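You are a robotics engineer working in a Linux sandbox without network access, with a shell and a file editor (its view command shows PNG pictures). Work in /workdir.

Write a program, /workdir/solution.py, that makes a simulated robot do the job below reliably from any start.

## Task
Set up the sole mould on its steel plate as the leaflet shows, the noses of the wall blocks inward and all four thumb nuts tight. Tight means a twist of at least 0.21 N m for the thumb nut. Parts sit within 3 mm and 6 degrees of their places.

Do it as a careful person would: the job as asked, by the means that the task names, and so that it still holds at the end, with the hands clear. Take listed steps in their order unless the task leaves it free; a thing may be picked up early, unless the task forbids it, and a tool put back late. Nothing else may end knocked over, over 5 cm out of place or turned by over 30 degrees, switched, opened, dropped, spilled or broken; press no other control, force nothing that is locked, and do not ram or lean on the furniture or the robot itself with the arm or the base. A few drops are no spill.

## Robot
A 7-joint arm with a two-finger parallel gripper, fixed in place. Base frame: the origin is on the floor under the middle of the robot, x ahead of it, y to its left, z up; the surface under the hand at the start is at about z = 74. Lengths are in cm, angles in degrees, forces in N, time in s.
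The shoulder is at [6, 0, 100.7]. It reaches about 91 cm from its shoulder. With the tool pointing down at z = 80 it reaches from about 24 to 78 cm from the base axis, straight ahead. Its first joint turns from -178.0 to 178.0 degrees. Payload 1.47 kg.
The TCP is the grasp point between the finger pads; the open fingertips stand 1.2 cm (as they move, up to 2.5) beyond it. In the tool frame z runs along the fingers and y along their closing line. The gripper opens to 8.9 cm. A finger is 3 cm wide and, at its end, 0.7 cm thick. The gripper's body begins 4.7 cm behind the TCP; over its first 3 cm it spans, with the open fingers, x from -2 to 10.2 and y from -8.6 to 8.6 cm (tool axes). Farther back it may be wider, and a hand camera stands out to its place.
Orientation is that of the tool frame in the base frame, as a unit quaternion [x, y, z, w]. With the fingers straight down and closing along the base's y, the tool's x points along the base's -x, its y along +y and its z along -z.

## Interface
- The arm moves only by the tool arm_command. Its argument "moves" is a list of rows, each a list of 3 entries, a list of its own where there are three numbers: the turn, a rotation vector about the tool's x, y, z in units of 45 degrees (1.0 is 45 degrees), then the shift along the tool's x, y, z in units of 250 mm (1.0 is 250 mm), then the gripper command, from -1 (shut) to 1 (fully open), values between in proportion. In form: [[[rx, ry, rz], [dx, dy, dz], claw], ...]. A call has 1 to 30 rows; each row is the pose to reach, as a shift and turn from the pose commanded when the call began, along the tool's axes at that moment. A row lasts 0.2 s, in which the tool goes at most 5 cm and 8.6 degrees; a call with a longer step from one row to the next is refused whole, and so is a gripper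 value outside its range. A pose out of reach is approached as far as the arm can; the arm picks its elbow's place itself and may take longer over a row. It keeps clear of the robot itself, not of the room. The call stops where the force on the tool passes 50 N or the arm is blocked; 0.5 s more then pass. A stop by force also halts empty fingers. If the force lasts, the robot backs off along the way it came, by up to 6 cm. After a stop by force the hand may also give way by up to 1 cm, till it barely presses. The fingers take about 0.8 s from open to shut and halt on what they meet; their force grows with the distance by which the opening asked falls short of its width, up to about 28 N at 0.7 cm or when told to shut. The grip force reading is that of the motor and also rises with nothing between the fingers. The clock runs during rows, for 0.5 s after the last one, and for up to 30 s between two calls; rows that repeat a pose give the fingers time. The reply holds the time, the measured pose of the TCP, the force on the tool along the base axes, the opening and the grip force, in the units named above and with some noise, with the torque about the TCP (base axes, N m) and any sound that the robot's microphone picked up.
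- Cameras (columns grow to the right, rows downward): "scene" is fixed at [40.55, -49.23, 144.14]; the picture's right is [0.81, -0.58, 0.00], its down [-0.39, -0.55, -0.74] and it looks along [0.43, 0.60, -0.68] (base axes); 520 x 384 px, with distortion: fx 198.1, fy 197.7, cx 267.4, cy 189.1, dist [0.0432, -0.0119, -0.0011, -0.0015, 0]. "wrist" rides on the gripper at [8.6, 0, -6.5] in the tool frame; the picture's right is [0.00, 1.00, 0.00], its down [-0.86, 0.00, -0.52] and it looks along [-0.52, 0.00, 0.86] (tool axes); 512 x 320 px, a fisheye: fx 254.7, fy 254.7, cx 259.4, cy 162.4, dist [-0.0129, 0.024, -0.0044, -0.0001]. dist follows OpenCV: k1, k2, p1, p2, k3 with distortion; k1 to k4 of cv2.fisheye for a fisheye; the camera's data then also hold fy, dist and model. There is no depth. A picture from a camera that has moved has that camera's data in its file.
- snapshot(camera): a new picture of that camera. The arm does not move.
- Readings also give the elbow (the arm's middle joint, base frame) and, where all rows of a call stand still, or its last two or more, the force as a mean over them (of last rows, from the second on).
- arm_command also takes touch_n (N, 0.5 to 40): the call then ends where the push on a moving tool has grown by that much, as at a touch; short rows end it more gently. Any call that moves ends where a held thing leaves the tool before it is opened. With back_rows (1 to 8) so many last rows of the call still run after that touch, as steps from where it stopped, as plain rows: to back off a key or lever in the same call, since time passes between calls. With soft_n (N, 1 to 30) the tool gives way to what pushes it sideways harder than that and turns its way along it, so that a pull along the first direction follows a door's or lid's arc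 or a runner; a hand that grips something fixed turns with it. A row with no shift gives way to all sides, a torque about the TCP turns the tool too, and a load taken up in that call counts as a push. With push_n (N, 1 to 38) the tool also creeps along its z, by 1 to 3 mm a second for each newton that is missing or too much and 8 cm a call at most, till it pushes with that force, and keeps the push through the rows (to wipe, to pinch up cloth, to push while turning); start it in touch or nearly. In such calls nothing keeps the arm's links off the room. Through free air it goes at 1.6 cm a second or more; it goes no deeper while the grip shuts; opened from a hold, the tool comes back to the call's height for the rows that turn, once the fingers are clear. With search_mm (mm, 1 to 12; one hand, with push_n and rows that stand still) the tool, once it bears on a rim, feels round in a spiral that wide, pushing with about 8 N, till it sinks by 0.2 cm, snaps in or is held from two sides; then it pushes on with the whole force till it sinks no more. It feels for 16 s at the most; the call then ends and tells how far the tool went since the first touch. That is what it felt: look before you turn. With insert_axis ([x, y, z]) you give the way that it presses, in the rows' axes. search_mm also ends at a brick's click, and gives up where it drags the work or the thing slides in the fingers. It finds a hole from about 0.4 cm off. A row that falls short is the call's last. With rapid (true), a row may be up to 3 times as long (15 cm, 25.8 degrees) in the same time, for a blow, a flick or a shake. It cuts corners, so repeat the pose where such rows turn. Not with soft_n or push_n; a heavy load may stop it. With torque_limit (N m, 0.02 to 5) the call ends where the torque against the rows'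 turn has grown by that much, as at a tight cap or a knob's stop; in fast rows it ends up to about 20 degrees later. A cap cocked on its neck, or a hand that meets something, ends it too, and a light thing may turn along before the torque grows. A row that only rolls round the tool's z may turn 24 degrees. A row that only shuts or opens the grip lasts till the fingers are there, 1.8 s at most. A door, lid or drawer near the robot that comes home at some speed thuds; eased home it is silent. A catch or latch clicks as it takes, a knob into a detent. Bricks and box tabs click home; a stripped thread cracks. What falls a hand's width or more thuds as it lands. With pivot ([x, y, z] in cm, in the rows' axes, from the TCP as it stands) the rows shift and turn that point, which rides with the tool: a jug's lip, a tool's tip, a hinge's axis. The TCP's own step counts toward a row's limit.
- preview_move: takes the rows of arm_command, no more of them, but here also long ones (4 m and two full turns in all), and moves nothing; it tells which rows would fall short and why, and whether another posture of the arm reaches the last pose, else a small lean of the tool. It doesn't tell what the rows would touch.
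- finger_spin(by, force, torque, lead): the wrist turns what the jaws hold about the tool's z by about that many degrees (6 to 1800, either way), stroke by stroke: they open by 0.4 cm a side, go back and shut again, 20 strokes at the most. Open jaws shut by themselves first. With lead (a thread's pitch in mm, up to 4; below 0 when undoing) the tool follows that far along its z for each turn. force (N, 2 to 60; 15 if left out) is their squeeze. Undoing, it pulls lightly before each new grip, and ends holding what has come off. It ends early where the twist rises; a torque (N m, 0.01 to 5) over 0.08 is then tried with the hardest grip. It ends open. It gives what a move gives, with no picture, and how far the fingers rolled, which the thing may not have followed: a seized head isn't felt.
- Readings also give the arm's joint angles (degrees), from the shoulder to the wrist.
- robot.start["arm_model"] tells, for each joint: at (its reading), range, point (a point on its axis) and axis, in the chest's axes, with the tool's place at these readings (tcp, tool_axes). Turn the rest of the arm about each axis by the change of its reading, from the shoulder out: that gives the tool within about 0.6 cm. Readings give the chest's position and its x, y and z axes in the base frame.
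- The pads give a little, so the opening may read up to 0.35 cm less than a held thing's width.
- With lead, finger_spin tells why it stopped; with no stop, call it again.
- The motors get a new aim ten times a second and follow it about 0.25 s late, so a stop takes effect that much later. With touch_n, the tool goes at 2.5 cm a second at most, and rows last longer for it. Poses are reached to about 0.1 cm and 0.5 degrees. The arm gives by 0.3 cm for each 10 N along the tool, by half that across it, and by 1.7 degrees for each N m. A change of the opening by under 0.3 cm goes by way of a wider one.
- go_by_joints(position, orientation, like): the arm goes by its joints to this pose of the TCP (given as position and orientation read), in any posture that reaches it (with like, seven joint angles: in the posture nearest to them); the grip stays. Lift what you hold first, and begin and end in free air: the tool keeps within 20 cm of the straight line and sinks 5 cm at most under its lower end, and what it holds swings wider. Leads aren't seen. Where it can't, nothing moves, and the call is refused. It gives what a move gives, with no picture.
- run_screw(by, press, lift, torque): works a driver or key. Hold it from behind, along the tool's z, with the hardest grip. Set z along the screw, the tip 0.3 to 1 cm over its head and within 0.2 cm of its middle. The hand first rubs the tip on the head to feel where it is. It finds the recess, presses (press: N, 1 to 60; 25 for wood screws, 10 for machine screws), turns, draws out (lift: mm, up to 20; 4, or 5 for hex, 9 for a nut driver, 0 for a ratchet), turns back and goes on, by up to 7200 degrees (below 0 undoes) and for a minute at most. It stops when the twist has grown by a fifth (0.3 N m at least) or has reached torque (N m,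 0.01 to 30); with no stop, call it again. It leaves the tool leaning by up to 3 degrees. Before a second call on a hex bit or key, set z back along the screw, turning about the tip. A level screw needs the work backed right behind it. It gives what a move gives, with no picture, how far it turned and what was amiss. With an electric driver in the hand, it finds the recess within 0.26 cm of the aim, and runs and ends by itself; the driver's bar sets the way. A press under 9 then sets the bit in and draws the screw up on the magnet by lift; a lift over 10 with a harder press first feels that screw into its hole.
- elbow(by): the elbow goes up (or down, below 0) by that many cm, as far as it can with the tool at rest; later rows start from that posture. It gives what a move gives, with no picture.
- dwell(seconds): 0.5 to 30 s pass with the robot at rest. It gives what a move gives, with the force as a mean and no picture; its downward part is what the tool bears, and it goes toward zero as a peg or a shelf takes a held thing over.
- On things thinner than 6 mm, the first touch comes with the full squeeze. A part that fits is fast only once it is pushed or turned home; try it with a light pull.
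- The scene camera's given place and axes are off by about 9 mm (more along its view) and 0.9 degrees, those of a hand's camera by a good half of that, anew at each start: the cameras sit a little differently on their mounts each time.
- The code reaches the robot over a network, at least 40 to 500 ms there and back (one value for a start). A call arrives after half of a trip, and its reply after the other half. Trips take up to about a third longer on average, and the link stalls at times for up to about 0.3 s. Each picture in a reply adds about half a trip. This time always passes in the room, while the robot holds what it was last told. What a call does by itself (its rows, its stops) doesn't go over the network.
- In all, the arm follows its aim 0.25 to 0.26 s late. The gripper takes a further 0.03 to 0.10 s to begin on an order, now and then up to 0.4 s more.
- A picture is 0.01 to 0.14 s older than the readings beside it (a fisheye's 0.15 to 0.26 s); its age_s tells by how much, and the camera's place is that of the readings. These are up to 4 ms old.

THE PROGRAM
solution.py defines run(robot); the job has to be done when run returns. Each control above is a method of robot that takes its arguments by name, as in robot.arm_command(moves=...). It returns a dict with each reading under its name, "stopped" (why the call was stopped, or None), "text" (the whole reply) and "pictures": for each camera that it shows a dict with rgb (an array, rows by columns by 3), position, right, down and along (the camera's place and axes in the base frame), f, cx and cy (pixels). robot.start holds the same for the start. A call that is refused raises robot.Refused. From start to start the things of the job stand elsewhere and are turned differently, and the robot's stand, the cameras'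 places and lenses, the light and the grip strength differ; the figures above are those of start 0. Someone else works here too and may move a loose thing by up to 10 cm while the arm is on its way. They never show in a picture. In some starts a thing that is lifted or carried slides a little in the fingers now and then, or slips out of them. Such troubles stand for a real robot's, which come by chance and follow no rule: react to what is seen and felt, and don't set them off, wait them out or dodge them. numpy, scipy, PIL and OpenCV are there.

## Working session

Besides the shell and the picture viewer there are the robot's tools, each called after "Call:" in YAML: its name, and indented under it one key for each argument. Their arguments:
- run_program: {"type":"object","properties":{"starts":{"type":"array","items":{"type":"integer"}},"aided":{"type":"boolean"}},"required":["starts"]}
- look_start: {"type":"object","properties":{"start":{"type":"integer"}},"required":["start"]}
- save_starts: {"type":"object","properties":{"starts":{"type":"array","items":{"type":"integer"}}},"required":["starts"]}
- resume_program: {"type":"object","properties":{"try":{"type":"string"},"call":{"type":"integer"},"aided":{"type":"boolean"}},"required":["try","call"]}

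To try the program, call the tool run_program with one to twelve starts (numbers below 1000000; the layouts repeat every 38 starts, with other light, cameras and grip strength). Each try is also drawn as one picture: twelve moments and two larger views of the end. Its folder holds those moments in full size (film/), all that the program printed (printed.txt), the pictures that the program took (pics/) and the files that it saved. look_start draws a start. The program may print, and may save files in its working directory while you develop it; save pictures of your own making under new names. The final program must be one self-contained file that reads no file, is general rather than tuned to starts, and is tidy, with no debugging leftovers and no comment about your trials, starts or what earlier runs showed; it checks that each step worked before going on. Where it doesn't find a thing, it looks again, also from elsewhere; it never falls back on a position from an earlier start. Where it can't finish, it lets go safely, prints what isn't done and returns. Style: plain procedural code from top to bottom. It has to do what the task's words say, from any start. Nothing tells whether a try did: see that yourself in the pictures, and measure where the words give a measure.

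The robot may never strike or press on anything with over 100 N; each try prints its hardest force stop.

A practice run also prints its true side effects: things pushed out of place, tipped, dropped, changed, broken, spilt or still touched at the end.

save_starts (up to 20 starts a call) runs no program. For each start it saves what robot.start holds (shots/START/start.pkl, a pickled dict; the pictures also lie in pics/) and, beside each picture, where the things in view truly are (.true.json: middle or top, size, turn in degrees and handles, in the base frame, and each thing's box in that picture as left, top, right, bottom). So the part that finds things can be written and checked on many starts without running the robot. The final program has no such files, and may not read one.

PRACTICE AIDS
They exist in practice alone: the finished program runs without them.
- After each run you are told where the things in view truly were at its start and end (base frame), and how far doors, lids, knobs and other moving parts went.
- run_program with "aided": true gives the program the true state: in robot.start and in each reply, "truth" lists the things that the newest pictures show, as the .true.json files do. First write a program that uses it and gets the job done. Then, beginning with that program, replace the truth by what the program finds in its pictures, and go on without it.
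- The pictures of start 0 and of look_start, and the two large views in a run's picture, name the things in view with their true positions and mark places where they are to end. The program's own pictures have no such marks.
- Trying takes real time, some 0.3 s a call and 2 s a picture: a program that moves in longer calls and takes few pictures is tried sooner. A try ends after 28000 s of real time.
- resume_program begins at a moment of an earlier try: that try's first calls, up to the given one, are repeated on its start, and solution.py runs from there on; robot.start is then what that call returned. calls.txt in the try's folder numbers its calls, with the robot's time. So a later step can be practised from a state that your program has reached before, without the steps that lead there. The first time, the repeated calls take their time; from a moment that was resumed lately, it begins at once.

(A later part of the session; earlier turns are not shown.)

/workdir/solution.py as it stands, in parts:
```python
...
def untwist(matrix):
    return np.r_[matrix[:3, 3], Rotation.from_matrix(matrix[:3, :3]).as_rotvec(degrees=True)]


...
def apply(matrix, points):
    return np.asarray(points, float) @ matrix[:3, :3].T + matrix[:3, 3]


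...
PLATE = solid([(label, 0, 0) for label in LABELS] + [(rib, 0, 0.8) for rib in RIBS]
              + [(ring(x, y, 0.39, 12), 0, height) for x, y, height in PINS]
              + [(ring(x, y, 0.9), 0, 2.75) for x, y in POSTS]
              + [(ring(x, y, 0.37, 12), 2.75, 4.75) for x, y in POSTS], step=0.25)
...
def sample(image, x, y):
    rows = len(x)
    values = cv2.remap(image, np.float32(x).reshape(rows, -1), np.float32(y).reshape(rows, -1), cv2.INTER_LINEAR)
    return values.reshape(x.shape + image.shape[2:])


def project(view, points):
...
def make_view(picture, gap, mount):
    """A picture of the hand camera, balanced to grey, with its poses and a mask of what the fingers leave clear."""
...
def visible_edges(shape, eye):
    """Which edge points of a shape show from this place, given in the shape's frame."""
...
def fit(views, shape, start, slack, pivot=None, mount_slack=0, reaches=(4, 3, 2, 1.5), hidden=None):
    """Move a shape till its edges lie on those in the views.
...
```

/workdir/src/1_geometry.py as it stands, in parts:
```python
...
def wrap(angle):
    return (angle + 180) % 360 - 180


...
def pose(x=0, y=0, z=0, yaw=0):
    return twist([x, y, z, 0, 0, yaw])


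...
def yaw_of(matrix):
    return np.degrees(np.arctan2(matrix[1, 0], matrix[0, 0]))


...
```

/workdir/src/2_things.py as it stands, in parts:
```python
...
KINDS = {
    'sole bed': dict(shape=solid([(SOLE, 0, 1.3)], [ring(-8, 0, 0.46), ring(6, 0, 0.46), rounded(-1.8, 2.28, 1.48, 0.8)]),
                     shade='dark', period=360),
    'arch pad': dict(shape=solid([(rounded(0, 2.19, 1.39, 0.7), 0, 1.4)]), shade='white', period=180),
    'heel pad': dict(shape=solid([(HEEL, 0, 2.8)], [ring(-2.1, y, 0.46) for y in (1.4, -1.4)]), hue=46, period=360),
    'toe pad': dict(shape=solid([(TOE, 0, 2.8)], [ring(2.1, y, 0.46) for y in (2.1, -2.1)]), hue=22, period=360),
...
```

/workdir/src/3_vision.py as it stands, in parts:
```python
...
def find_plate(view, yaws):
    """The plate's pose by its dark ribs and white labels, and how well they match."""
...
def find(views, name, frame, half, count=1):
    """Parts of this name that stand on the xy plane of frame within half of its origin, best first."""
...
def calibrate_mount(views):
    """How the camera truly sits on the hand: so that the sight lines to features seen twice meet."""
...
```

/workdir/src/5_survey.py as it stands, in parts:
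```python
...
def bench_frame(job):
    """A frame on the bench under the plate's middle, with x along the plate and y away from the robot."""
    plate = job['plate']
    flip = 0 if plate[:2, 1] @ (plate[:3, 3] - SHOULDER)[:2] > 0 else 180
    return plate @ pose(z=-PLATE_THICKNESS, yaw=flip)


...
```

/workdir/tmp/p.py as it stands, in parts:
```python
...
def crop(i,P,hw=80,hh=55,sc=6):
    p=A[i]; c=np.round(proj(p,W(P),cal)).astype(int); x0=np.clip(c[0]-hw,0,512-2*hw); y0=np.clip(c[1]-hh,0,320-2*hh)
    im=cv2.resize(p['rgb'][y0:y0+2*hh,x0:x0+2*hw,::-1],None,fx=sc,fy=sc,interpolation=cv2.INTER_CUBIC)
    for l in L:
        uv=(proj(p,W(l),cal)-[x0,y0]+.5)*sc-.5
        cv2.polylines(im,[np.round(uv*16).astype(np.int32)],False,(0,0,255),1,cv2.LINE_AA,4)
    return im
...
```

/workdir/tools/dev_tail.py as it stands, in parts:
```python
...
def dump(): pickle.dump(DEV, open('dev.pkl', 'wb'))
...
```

Call:
run_program:
  starts: [2,5,12,16]
  aided: true

```text
start 2: the program ran to its end; ended at 111 s after 55 calls; force stops 0; side effects: none; picture: runs/008_start2/film.png
truly, at the start (base frame, cm): mould plate middle [47.9, 35.3, 77.1], turned 136.0 degrees; sole bed middle [39.6, 19.1, 74.6], turned 133.0 degrees; arch pad middle [51.6, 50.4, 74.7], turned -44.0 degrees; heel pad middle [11.5, 63.8, 75.4], turned 106.0 degrees; toe pad middle [83.3, 28.9, 75.4], turned 177.0 degrees; red wall block middle [87.9, 10.9, 75.4], turned -45.0 degrees; blue wall block middle [55.0, -0.4, 75.4], turned 30.0 degrees; green wall block middle [63.0, 6.4, 75.4], turned 54.0 degrees; slotted cover middle [62.3, 17.3, 75.4], turned 51.0 degrees; red wall block middle [27.2, 31.6, 75.4], turned -178.0 degrees; blue wall block middle [31.7, 63.1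, 75.4], turned -100.0 degrees; green wall block middle [17.3, 48.3, 75.4], turned 112.0 degrees; slotted cover middle [29.7, 49.8, 75.4], turned 49.0 degrees; thumb nut middle [0.2, 52.3, 74.7], turned 172.0 degrees; thumb nut middle [25.4, 54.5, 74.7], turned -136.0 degrees; thumb nut middle [75.9, 11.6, 74.7], turned 76.0 degrees
truly, at the end (base frame, cm): mould plate middle [47.9, 35.3, 77.1], turned 136.0 degrees; sole bed middle [39.6, 19.1, 74.6], turned 133.0 degrees; arch pad middle [51.6, 50.4, 74.7], turned -44.0 degrees; heel pad middle [11.5, 63.8, 75.4], turned 106.0 degrees; toe pad middle [83.3, 28.9, 75.4], turned 177.0 degrees; red wall block middle [87.9, 10.9, 75.4], turned -45.0 degrees; blue wall block middle [55.0, -0.4, 75.4], turned 30.0 degrees; green wall block middle [63.0, 6.4, 75.4], turned 54.0 degrees; slotted cover middle [62.3, 17.3, 75.4], turned 51.0 degrees; red wall block middle [27.2, 31.6, 75.4], turned -178.0 degrees; blue wall block middle [31.7, 63.1, 75.4], turned -100.0 degrees; green wall block middle [17.3, 48.3, 75.4], turned 112.0 degrees; slotted cover middle [29.7, 49.8, 75.4], turned 49.0 degrees; thumb nut middle [0.2, 52.3, 74.7], turned 172.0 degrees; thumb nut middle [25.4, 54.5, 74.7], turned -136.0 degrees; thumb nut middle [75.9, 11.6, 74.7], turned 76.0 degrees
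PLATE [ 47.3  34.1  75.4   0.    0.  136. ] 0.587543
PLATE [ 47.81  34.77  75.39   0.     0.   135.84] 0.54582125 [np.float64(0.3963324856110293), np.float64(0.35988080725992144)] [ 0.12 -0.33  0.66 -0.06 -0.4   0.38] [-0.042 -0.01  -0.263 -0.052  0.067  0.054]
PLATE [ 47.5  34.9  75.4   0.    0.  136. ] 0.7066448
PLATE [ 47.82  35.32  75.5    0.     0.   135.73] 0.82923836 [np.float64(0.7302076356329538), np.float64(0.6087486457204767)] [ 0.11 -0.29 -1.47 -0.04 -0.38  0.56] [ 0.009  0.058  0.438  0.055 -0.005 -0.01 ]
real 123 s, cpu 21 s

start 5: the program ran to its end; ended at 89 s after 36 calls; force stops 0; side effects: none; picture: runs/008_start5/film.png
truly, at the start (base frame, cm): mould plate middle [53.2, 44.6, 77.1], turned 125.0 degrees; sole bed middle [42.5, 28.7, 74.6], turned 136.0 degrees; arch pad middle [7.5, 73.7, 74.7], turned -86.0 degrees; heel pad middle [29.2, 72.4, 75.4], turned -138.0 degrees; toe pad middle [84.0, 27.2, 75.4], turned -138.0 degrees; red wall block middle [76.5, 6.6, 75.4], turned 21.0 degrees; blue wall block middle [67.2, -2.1, 75.4], turned 143.0 degrees; green wall block middle [65.0, 4.5, 75.4], turned -49.0 degrees; slotted cover middle [62.5, 18.7, 75.4], turned 47.0 degrees; red wall block middle [17.3, 60.0, 75.4], turned -115.0 degrees; blue wall block middle [12.9, 53.1, 75.4], turned 46.0 degrees; green wall block middle [6.0, 63.6, 75.4], turned 164.0 degrees; slotted cover middle [32.5, 59.7, 75.4], turned 45.0 degrees; thumb nut middle [33.1, 41.8, 74.7], turned -38.0 degrees; thumb nut middle [27.0, 45.1, 74.7], turned -35.0 degrees; thumb nut middle [59.9, 1.1, 74.7], turned 171.0 degrees
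truly, at the end (base frame, cm): mould plate middle [53.2, 44.6, 77.1], turned 125.0 degrees; sole bed middle [42.5, 28.7, 74.6], turned 136.0 degrees; arch pad middle [7.5, 73.7, 74.7], turned -86.0 degrees; heel pad middle [29.2, 72.4, 75.4], turned -138.0 degrees; toe pad middle [84.0, 27.2, 75.4], turned -138.0 degrees; red wall block middle [76.5, 6.6, 75.4], turned 21.0 degrees; blue wall block middle [67.2, -2.1, 75.4], turned 143.0 degrees; green wall block middle [65.0, 4.5, 75.4], turned -49.0 degrees; slotted cover middle [62.5, 18.7, 75.4], turned 47.0 degrees; red wall block middle [17.3, 60.0, 75.4], turned -115.0 degrees; blue wall block middle [12.9, 53.1, 75.4], turned 46.0 degrees; green wall block middle [6.0, 63.6, 75.4], turned 164.0 degrees; slotted cover middle [32.5, 59.7, 75.4], turned 45.0 degrees; thumb nut middle [33.1, 41.8, 74.7], turned -38.0 degrees; thumb nut middle [27.0, 45.1, 74.7], turned -35.0 degrees; thumb nut middle [59.9, 1.1, 74.7], turned 171.0 degrees
PLATE [ 53.5  44.9  75.4   0.    0.  124. ] 0.81532025
PLATE [ 53.3   44.5   75.53   0.     0.   124.03] 0.7739081 [np.float64(0.47936893203883496), np.float64(0.4761512027491409)] [-0.59  0.52 -0.38  0.24 -0.31  0.93] [ 0.014  0.053  0.199 -0.003  0.018  0.021]
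real 93 s, cpu 14 s

start 12: the program ran to its end; ended at 80 s after 36 calls; force stops 0; side effects: none; picture: runs/008_start12/film.png
truly, at the start (base frame, cm): mould plate middle [52.2, 26.9, 77.1], turned -45.0 degrees; sole bed middle [38.3, 14.6, 74.6], turned 127.0 degrees; arch pad middle [24.6, 24.2, 74.7], turned -50.0 degrees; heel pad middle [15.2, 55.0, 75.4], turned 78.0 degrees; toe pad middle [88.1, 18.0, 75.4], turned -12.0 degrees; red wall block middle [89.0, -13.2, 75.4], turned 90.0 degrees; blue wall block middle [74.2, -2.2, 75.4], turned 153.0 degrees; green wall block middle [68.2, -19.5, 75.4], turned -15.0 degrees; slotted cover middle [70.2, 9.8, 75.4], turned 37.0 degrees; red wall block middle [14.6, 33.3, 75.4], turned -8.0 degrees; blue wall block middle [21.3, 37.4, 75.4], turned 35.0 degrees; green wall block middle [31.5, 57.7, 75.4], turned -100.0 degrees; slotted cover middle [35.5, 41.8, 75.4], turned 47.0 degrees; thumb nut middle [26.1, 47.1, 74.7], turned 142.0 degrees; thumb nut middle [13.0, 43.4, 74.7], turned 160.0 degrees; thumb nut middle [53.4, 4.6, 74.7], turned -178.0 degrees
truly, at the end (base frame, cm): mould plate middle [52.2, 26.9, 77.1], turned -45.0 degrees; sole bed middle [38.3, 14.6, 74.6], turned 127.0 degrees; arch pad middle [24.6, 24.2, 74.7], turned -50.0 degrees; heel pad middle [15.2, 55.0, 75.4], turned 78.0 degrees; toe pad middle [88.1, 18.0, 75.4], turned -12.0 degrees; red wall block middle [89.0, -13.2, 75.4], turned 90.0 degrees; blue wall block middle [74.2, -2.2, 75.4], turned 153.0 degrees; green wall block middle [68.2, -19.5, 75.4], turned -15.0 degrees; slotted cover middle [70.2, 9.8, 75.4], turned 37.0 degrees; red wall block middle [14.6, 33.3, 75.4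], turned -8.0 degrees; blue wall block middle [21.3, 37.4, 75.4], turned 35.0 degrees; green wall block middle [31.5, 57.7, 75.4], turned -100.0 degrees; slotted cover middle [35.5, 41.8, 75.4], turned 47.0 degrees; thumb nut middle [26.1, 47.1, 74.7], turned 142.0 degrees; thumb nut middle [13.0, 43.4, 74.7], turned 160.0 degrees; thumb nut middle [53.4, 4.6, 74.7], turned -178.0 degrees
PLATE [ 53.   27.7  75.4   0.    0.  -44. ] 0.62494826
PLATE [ 52.23  26.97  75.39   0.     0.   -45.28] 0.69736004 [np.float64(0.8336056644880174), np.float64(0.7038834951456311)] [ 0.55  0.39  0.07 -0.82  0.06  0.26] [ 0.003  0.063  0.235  0.138 -0.008 -0.005]
real 90 s, cpu 17 s

start 16: the program ran to its end; ended at 83 s after 39 calls; force stops 0; side effects: none; picture: runs/008_start16/film.png
truly, at the start (base frame, cm): mould plate middle [54.7, -17.7, 77.1], turned 95.0 degrees; sole bed middle [31.5, -28.6, 74.6], turned 95.0 degrees; arch pad middle [29.7, 17.6, 74.7], turned 26.0 degrees; heel pad middle [48.3, 19.8, 75.4], turned -19.0 degrees; toe pad middle [62.7, -60.2, 75.4], turned 173.0 degrees; red wall block middle [45.6, -69.7, 75.4], turned -153.0 degrees; blue wall block middle [44.9, -50.5, 75.4], turned -68.0 degrees; green wall block middle [31.4, -44.2, 75.4], turned 0.0 degrees; slotted cover middle [48.1, -39.3, 75.4], turned 0.0 degrees; red wall block middle [61.7, 17.6, 75.4], turned -123.0 degrees; blue wall block middle [73.2, 10.6, 75.4], turned 177.0 degrees; green wall block middle [37.4, 23.3, 75.4], turned -81.0 degrees; slotted cover middle [40.9, 6.9, 75.4], turned -14.0 degrees; thumb nut middle [38.5, 14.9, 74.7], turned 26.0 degrees; thumb nut middle [29.3, 31.6, 74.7], turned -40.0 degrees; thumb nut middle [55.8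, -46.7, 74.7], turned 138.0 degrees
truly, at the end (base frame, cm): mould plate middle [54.7, -17.7, 77.1], turned 95.0 degrees; sole bed middle [31.5, -28.6, 74.6], turned 95.0 degrees; arch pad middle [29.7, 17.6, 74.7], turned 26.0 degrees; heel pad middle [48.3, 19.8, 75.4], turned -19.0 degrees; toe pad middle [62.7, -60.2, 75.4], turned 173.0 degrees; red wall block middle [45.6, -69.7, 75.4], turned -153.0 degrees; blue wall block middle [44.9, -50.5, 75.4], turned -68.0 degrees; green wall block middle [31.4, -44.2, 75.4], turned 0.0 degrees; slotted cover middle [48.1, -39.3, 75.4], turned 0.0 degrees; red wall block middle [61.7, 17.6, 75.4], turned -123.0 degrees; blue wall block middle [73.2, 10.6, 75.4], turned 177.0 degrees; green wall block middle [37.4, 23.3, 75.4], turned -81.0 degrees; slotted cover middle [40.9, 6.9, 75.4], turned -14.0 degrees; thumb nut middle [38.5, 14.9, 74.7], turned 26.0 degrees; thumb nut middle [29.3, 31.6, 74.7], turned -40.0 degrees; thumb nut middle [55.8, -46.7, 74.7], turned 138.0 degrees
PLATE [ 54.2 -16.7  75.4   0.    0.   96. ] 0.54051924
PLATE [ 54.7  -17.71  75.54   0.     0.    95.37] 0.93492323 [np.float64(0.802416677732041), np.float64(0.6745113681691265)] [ 0.94 -0.2  -0.71  0.28  0.12 -0.09] [-0.005  0.047  0.643  0.039  0.004  0.037]
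real 94 s, cpu 14 s
```

```bash
cd /workdir
cat > tools/off.py <<'E'
import glob,pickle,time,sys
exec(''.join(open(f).read() for f in sorted(glob.glob('/workdir/src/[1-7]*.py'))))
np.set_printoptions(suppress=True,linewidth=200)
def load(run):
    D=pickle.load(open(glob.glob(f'/workdir/runs/{run}')[0]+'/dev.pkl','rb'))
    V=[dict(make_view(v['picture'],v['gap'],D['job']['mount']),n=v['n'],gap=v['gap'],truth=v['truth']) for v in D['views']]
    return D,V
def draw(view,items=(),sc=2,crop=None):
    im=cv2.resize(view['lens']['rgb'][:,:,::-1],None,fx=sc,fy=sc,interpolation=cv2.INTER_CUBIC)
    for shape,P in items:
        ch=visible_edges(shape,apply(inv(P),view['camera'][:3,3])); uv=project(view,apply(P,shape['points'][ch]))
        uv=uv[sample(view['clear'],*uv.T)>.5]
        for q in (uv+.5)*sc-.5: cv2.circle(im,tuple(np.int32(q*16)),10,(255,0,255),-1,cv2.LINE_AA,4)
    if crop: im=im[int(crop[1]*sc):int(crop[3]*sc),int(crop[0]*sc):int(crop[2]*sc)].copy()
    cv2.putText(im,str(view.get('n')),(5,20),0,0.6,(0,255,255),2)
    return im
def sheet(ims,nc=2):
    ims=list(ims)
    while len(ims)%nc: ims.append(ims[0]*0)
    cv2.imwrite('/workdir/tmp/a.png',np.vstack([np.hstack(ims[i:i+nc]) for i in range(0,len(ims),nc)]))
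E
cat > tmp/t.py <<'E'
exec(open('tools/off.py').read())
ims=[]
for s in (2,5,12,16):
    D,V=load(f'008_start{s}'); P=D['job']['plate']; vs=V[-14:-8]
    if s in (2,5): ims+= [draw(v,[(PLATE,P)],1.3) for v in vs[:5:2]]
    M=D['job']['mount']
    for it in range(4):
        P,sup,rm=fit(vs,PLATE,P,[1,1,.5,0,0,3],mount_slack=1,reaches=(3,2,1.5)); M=M@rm; vs=[dict(v,camera=v['given']@M) for v in vs]
        print(s,untwist(P).round(2),round(sup,2),untwist(M).round(2))
    for v in vs:
        Q,sup,_=fit([v],PLATE,P,[1,1,1,0,0,3]); print('   ',untwist(inv(P)@Q).round(2),round(sup,2))
    if s==5: print([np.round(v['joints']) for v in D['views']][:7])
sheet(ims,3)
E
python3 tmp/t.py
```

```text
2 [ 47.82  35.33  75.47   0.     0.   135.81] 0.73 [ 0.1  -0.22 -0.99  0.07 -0.36  0.48]
2 [ 47.82  35.33  75.47   0.     0.   135.82] 0.73 [ 0.1  -0.22 -0.99  0.07 -0.35  0.46]
2 [ 47.82  35.33  75.47   0.     0.   135.83] 0.73 [ 0.1  -0.22 -0.99  0.07 -0.35  0.45]
2 [ 47.82  35.33  75.47   0.     0.   135.82] 0.73 [ 0.1  -0.22 -0.99  0.07 -0.35  0.46]
    [-0.01  0.   -0.02  0.    0.    0.03] 0.69
    [-0.03  0.   -0.02  0.    0.    0.02] 0.74
    [-0.02 -0.02 -0.07  0.    0.   -0.01] 0.73
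    [ 0.02 -0.02  0.1   0.    0.    0.13] 0.77
    [-0.04 -0.03  0.06  0.    0.   -0.06] 0.77
    [ 0.02 -0.03 -0.05  0.    0.   -0.04] 0.73
5 [ 53.33  44.5   75.48   0.     0.   123.06] 0.48 [-0.49  0.58 -0.08  0.35 -0.5   1.88]
5 [ 53.38  44.51  75.47   0.     0.   123.27] 0.5 [-0.43  0.58  0.02  0.42 -0.63  1.54]
5 [ 53.46  44.58  75.5    0.     0.   121.77] 0.58 [ 0.04  0.36  0.36 -0.03 -1.59  2.86]
5 [ 53.43  44.63  75.43   0.     0.   120.9 ] 0.58 [ 0.16  0.47  0.44  0.23 -1.88  3.66]
    [-0.05  0.01  0.06  0.    0.    0.06] 0.62
    [ 0.42  0.12  0.55  0.    0.   -0.05] 0.84
    [ 0.18  0.01  0.01  0.    0.   -0.12] 0.61
    [ 0.19 -0.06  0.62  0.    0.    0.12] 0.85
    [-0.17 -0.02  0.55  0.    0.   -0.05] 0.87
    [-0.23  0.31  0.49  0.    0.   -0.02] 0.8
[array([ 15., -21.,  -3., 134.,  -2.,  36.,   1.]), array([ 33.,  16.,  11., 115.,  -7.,  21.,   6.]), array([ 38.,  46.,  18.,  59., -13.,  75., -50.]), array([  32.,   33.,   21.,   79.,  -12.,   70., -114.]), array([44., 44., -0., 61.,  0., 69.,  0.]), array([ 45.,  45., -10.,  59.,   8.,  75.,  52.]), array([ 56.,  34., -24.,  79.,  14.,  70., 113.])]
12 [ 52.23  26.97  75.38   0.     0.   -45.32] 0.84 [ 0.56  0.48  0.31 -0.61  0.04  0.29]
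12 [ 52.23  26.97  75.38   0.     0.   -45.32] 0.84 [ 0.56  0.48  0.31 -0.61  0.03  0.3 ]
12 [ 52.23  26.97  75.38   0.     0.   -45.32] 0.84 [ 0.56  0.48  0.31 -0.61  0.03  0.3 ]
12 [ 52.23  26.97  75.38   0.     0.   -45.32] 0.84 [ 0.56  0.48  0.31 -0.61  0.03  0.3 ]
    [-0.   -0.   -0.01  0.    0.   -0.02] 0.82
    [0.01 0.04 0.03 0.   0.   0.02] 0.85
    [-0.01 -0.01 -0.02  0.    0.   -0.04] 0.82
    [-0.01 -0.    0.04  0.    0.    0.06] 0.89
    [ 0.    0.01 -0.    0.    0.   -0.  ] 0.86
    [ 0.    0.01 -0.01  0.    0.    0.  ] 0.81
16 [ 54.69 -17.72  75.51   0.     0.    95.07] 0.8 [ 1.   -0.16 -0.03  0.33 -0.    0.21]
16 [ 54.69 -17.72  75.51   0.     0.    95.03] 0.8 [ 1.01 -0.16 -0.03  0.33 -0.02  0.25]
16 [ 54.69 -17.72  75.51   0.     0.    95.03] 0.8 [ 1.01 -0.16 -0.03  0.33 -0.02  0.25]
16 [ 54.69 -17.72  75.51   0.     0.    95.04] 0.8 [ 1.01 -0.16 -0.03  0.33 -0.01  0.24]
    [ 0.   -0.   -0.02  0.    0.    0.03] 0.77
    [-0.01  0.02  0.02  0.    0.   -0.04] 0.81
    [ 0.02  0.01  0.01  0.    0.   -0.09] 0.83
    [-0.02 -0.02  0.01  0.    0.    0.04] 0.84
    [ 0.02 -0.   -0.01  0.    0.    0.01] 0.77
    [ 0.   -0.   -0.    0.    0.   -0.01] 0.79
```

View /workdir/tmp/a.png

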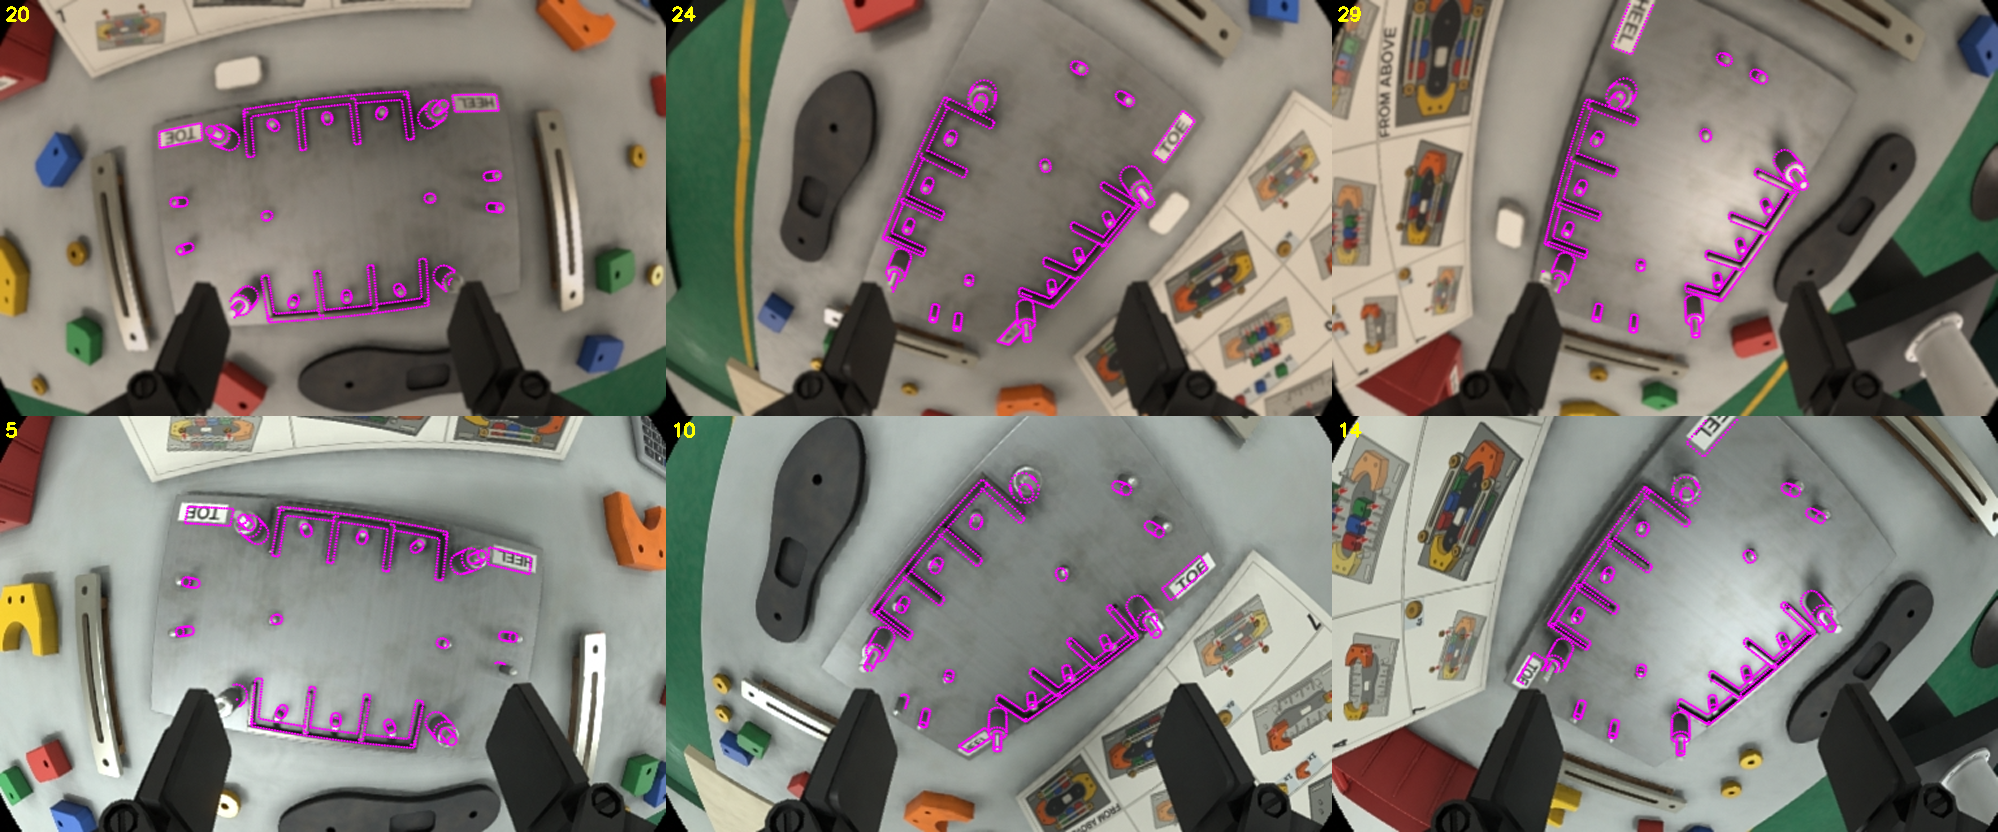

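```bash
cd /workdir; cat > tmp/t.py <<'E'
exec(open('tools/off.py').read())
for s in (2,5,12,16):
    D,V=load(f'008_start{s}'); P=D['job']['plate']; t=time.time()
    M=calibrate_mount(V[-15:]); print(s,untwist(M).round(2),round(time.time()-t))
    V=[dict(v,camera=v['given']@M) for v in V]; vs=V[-14:-8]
    P,_=find_plate(vs[0],yaw_of(P)+np.arange(-6,6.1))
    for it in range(2):
        P,sup,rm=fit(vs+V[-7:-4],PLATE,P,[1,1,.5,0,0,3],mount_slack=[0,.1][it],reaches=(3,2,1.5)); M=M@rm; V=[dict(v,camera=v['given']@M) for v in V]; vs=V[-14:-8]
        print(s,untwist(P).round(2),round(sup,2),untwist(M).round(2))
    D['job'].update(plate=P,mount=M); pickle.dump(D,open(f'runs/008_start{s}/dev.pkl','wb'))
    F=bench_frame(D['job']); T=list(D['truth'].values())
    for t in T:
        if t['name'] not in KINDS: print('  ',t['name'],apply(inv(F),t['centre']).round(1),t['size'],round(wrap(t['yaw']-yaw_of(F))),t['foot_top_z'])
    for name,k in KINDS.items():
        t0=time.time(); n={'thumb nut':4,'slotted cover':2}.get(name,2 if 'block' in name else 1)
        res=find(V[-8:-3],name,F@pose(z=k.get('lies_at',0)),(62,40),n+1); out=[]
        for r in res:
            c=[t for t in T if t['name']==name]; t=min(c,key=lambda t:norm(np.array(t['centre'][:2])-r['pose'][:2,3])); per=k['period'] or 1
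            out.append('%.2f/%.2f e%.2f a%d'%(r['score'],r['support'],norm(np.array(t['centre'][:2])-r['pose'][:2,3]),(yaw_of(r['pose'])-t['yaw']-90*('block' in name)+per/2)%per-per/2))
        print('     %-8s %.1fs'%(name[:8],time.time()-t0),' | '.join(out))
E
python3 tmp/t.py
```

```text
2 [ 0.07 -0.28 -0.93  0.02 -0.29  0.29] 8
2 [ 47.83  35.33  75.39   0.     0.   135.99] 0.7 [ 0.07 -0.28 -0.93  0.02 -0.29  0.29]
2 [ 47.82  35.33  75.48   0.     0.   135.99] 0.7 [ 0.08 -0.24 -1.01  0.02 -0.31  0.29]
   mould plate [0.1 0.  3. ] [34.0, 20.0, 6.2] -180 [74.0, 80.2]
     sole bed 9.3s 0.74/0.96 e0.06 a0 | 0.36/0.32 e3.58 a-172
     arch pad 5.1s 0.90/0.64 e0.21 a0 | 0.60/0.36 e11.23 a66
     heel pad 4.2s 0.81/0.87 e0.11 a0 | 0.18/0.35 e2.16 a36
     toe pad  3.9s 0.77/0.91 e0.14 a-1 | 0.22/0.29 e2.19 a24
     red wall 9.5s 0.80/0.94 e0.17 a0 | 0.79/0.89 e0.14 a0 | 0.32/0.49 e55.27 a-168
     blue wal 7.6s 0.78/0.94 e0.09 a0 | 0.73/0.93 e0.15 a0
     green wa 10.1s 0.76/0.95 e0.14 a0 | 0.70/0.92 e0.14 a0 | 0.37/0.39 e35.61 a170
     slotted  5.2s 0.79/0.74 e0.11 a0 | 0.68/0.66 e0.10 a0 | 0.56/0.61 e2.89 a0
     thumb nu 1.6s 0.82/0.86 e0.18 a0 | 0.82/0.75 e0.10 a0 | 0.82/0.82 e15.88 a0 | 0.34/0.26 e13.78 a0 | 0.33/0.22 e13.83 a0
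5 [-0.71  0.51  1.06  0.24  0.    0.44] 11
5 [ 53.24  44.58  75.45   0.     0.   124.61] 0.81 [-0.71  0.51  1.06  0.24  0.    0.44]
5 [ 53.23  44.58  75.48   0.     0.   124.6 ] 0.81 [-0.71  0.54  1.04  0.26  0.02  0.46]
   mould plate [-0. -0.  3.] [34.0, 20.0, 6.2] -180 [74.0, 80.2]
     sole bed 10.8s 0.76/0.99 e0.15 a0 | 0.36/0.31 e2.73 a176
     arch pad 7.3s 0.79/0.75 e0.18 a1 | 0.47/0.50 e58.97 a43
     heel pad 5.4s 0.80/0.96 e0.11 a0 | 0.21/0.32 e2.95 a-47
     toe pad  5.3s 0.77/0.98 e0.06 a0 | 0.21/0.22 e2.76 a-27
     red wall 13.7s 0.83/0.98 e0.08 a0 | 0.82/1.00 e0.06 a0 | 0.29/0.30 e36.84 a-89
     blue wal 11.7s 0.79/0.91 e0.09 a-1 | 0.23/0.34 e2.11 a94
     green wa 12.9s 0.76/0.96 e0.08 a0 | 0.71/0.95 e0.03 a-1 | 0.28/0.31 e11.83 a-178
     slotted  6.2s 0.82/0.95 e0.06 a0 | 0.69/0.84 e0.10 a0 | 0.60/0.75 e2.60 a0
     thumb nu 1.9s 0.90/0.81 e7.20 a0 | 0.82/0.89 e0.14 a0 | 0.70/0.90 e0.17 a0 | 0.60/0.83 e0.07 a0 | 0.37/0.26 e28.22 a0
12 [ 0.51  0.45  0.34 -0.66  0.16 -0.03] 22
12 [ 52.24  26.97  75.37   0.     0.   -44.95] 0.8 [ 0.51  0.45  0.34 -0.66  0.16 -0.03]
12 [ 52.23  26.97  75.41   0.     0.   -44.99] 0.82 [ 0.47  0.47  0.29 -0.65  0.22  0.01]
   mould plate [ 0.  -0.1  3.1] [34.0, 20.0, 6.2] 0 [74.0, 80.2]
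     sole bed 12.6s 0.69/1.00 e0.07 a0 | 0.35/0.39 e2.10 a176
     arch pad 7.6s 0.77/0.71 e0.09 a0 | 0.53/0.47 e40.09 a-16
     heel pad 5.4s 0.79/0.88 e0.02 a0 | 0.20/0.37 e2.30 a37
     toe pad  5.6s 0.77/0.93 e0.08 a0 | 0.25/0.26 e2.42 a-39
     red wall 9.7s 0.83/0.96 e0.03 a0 | 0.81/0.97 e0.12 a0 | 0.32/0.40 e42.01 a51
     blue wal 9.4s 0.82/0.89 e0.06 a0 | 0.77/0.98 e0.07 a0 | 0.20/0.36 e3.09 a179
     green wa 9.4s 0.80/0.98 e0.08 a0 | 0.74/0.99 e0.03 a0 | 0.31/0.21 e8.38 a-119
     slotted  5.6s 0.73/0.87 e0.14 a0 | 0.69/0.91 e0.03 a0 | 0.53/0.75 e2.71 a0
     thumb nu 1.7s 0.87/0.84 e0.09 a0 | 0.81/0.88 e16.94 a0 | 0.79/0.74 e0.09 a0 | 0.78/0.90 e0.03 a0 | 0.33/0.27 e9.78 a0
16 [ 0.98 -0.23  0.01  0.3   0.02  0.05] 11
16 [ 54.71 -17.71  75.42   0.     0.    95.24] 0.78 [ 0.98 -0.23  0.01  0.3   0.02  0.05]
16 [ 54.7  -17.71  75.49   0.     0.    95.28] 0.79 [ 0.99 -0.17 -0.02  0.34  0.03  0.01]
   mould plate [-0.  0.  3.] [34.0, 20.0, 6.2] 180 [74.0, 80.2]
   parts bin [-43.7  29.5   6.1] [15.0, 23.5, 12.5] -7 [74.0, 86.5]
   leaflet [ 3.4 26.1 13.2] [42.0, 19.3, 26.5] -7 [74.0, 100.5]
   calculator [44.9 21.4  0.9] [10.0, 14.5, 2.0] -17 [74.0, 76.0]
     sole bed 8.3s 0.23/0.32 e33.06 a176 | 0.22/0.37 e35.37 a-2
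     arch pad 6.1s 0.81/0.72 e0.08 a-1 | 0.43/0.44 e53.71 a61
     heel pad 4.1s 0.83/0.94 e0.05 a0 | 0.18/0.30 e2.69 a44
     toe pad  6.4s 0.79/0.94 e0.06 a0 | 0.22/0.30 e2.56 a39
     red wall 9.4s 0.82/0.98 e0.11 a0 | 0.80/0.96 e0.09 a0 | 0.28/0.29 e33.01 a105
     blue wal 8.9s 0.79/0.96 e0.09 a0 | 0.74/0.97 e0.14 a0 | 0.21/0.39 e2.23 a-179
     green wa 10.7s 0.77/0.88 e0.05 a0 | 0.73/0.99 e0.12 a0 | 0.32/0.29 e34.08 a-179
     slotted  5.7s 0.78/0.87 e0.05 a0 | 0.72/0.88 e0.04 a0 | 0.57/0.74 e2.74 a0
     thumb nu 1.4s 0.83/0.89 e0.11 a0 | 0.83/0.91 e0.10 a0 | 0.82/0.85 e11.79 a0 | 0.32/0.21 e10.85 a0 | 0.31/0.18 e8.49 a0
```

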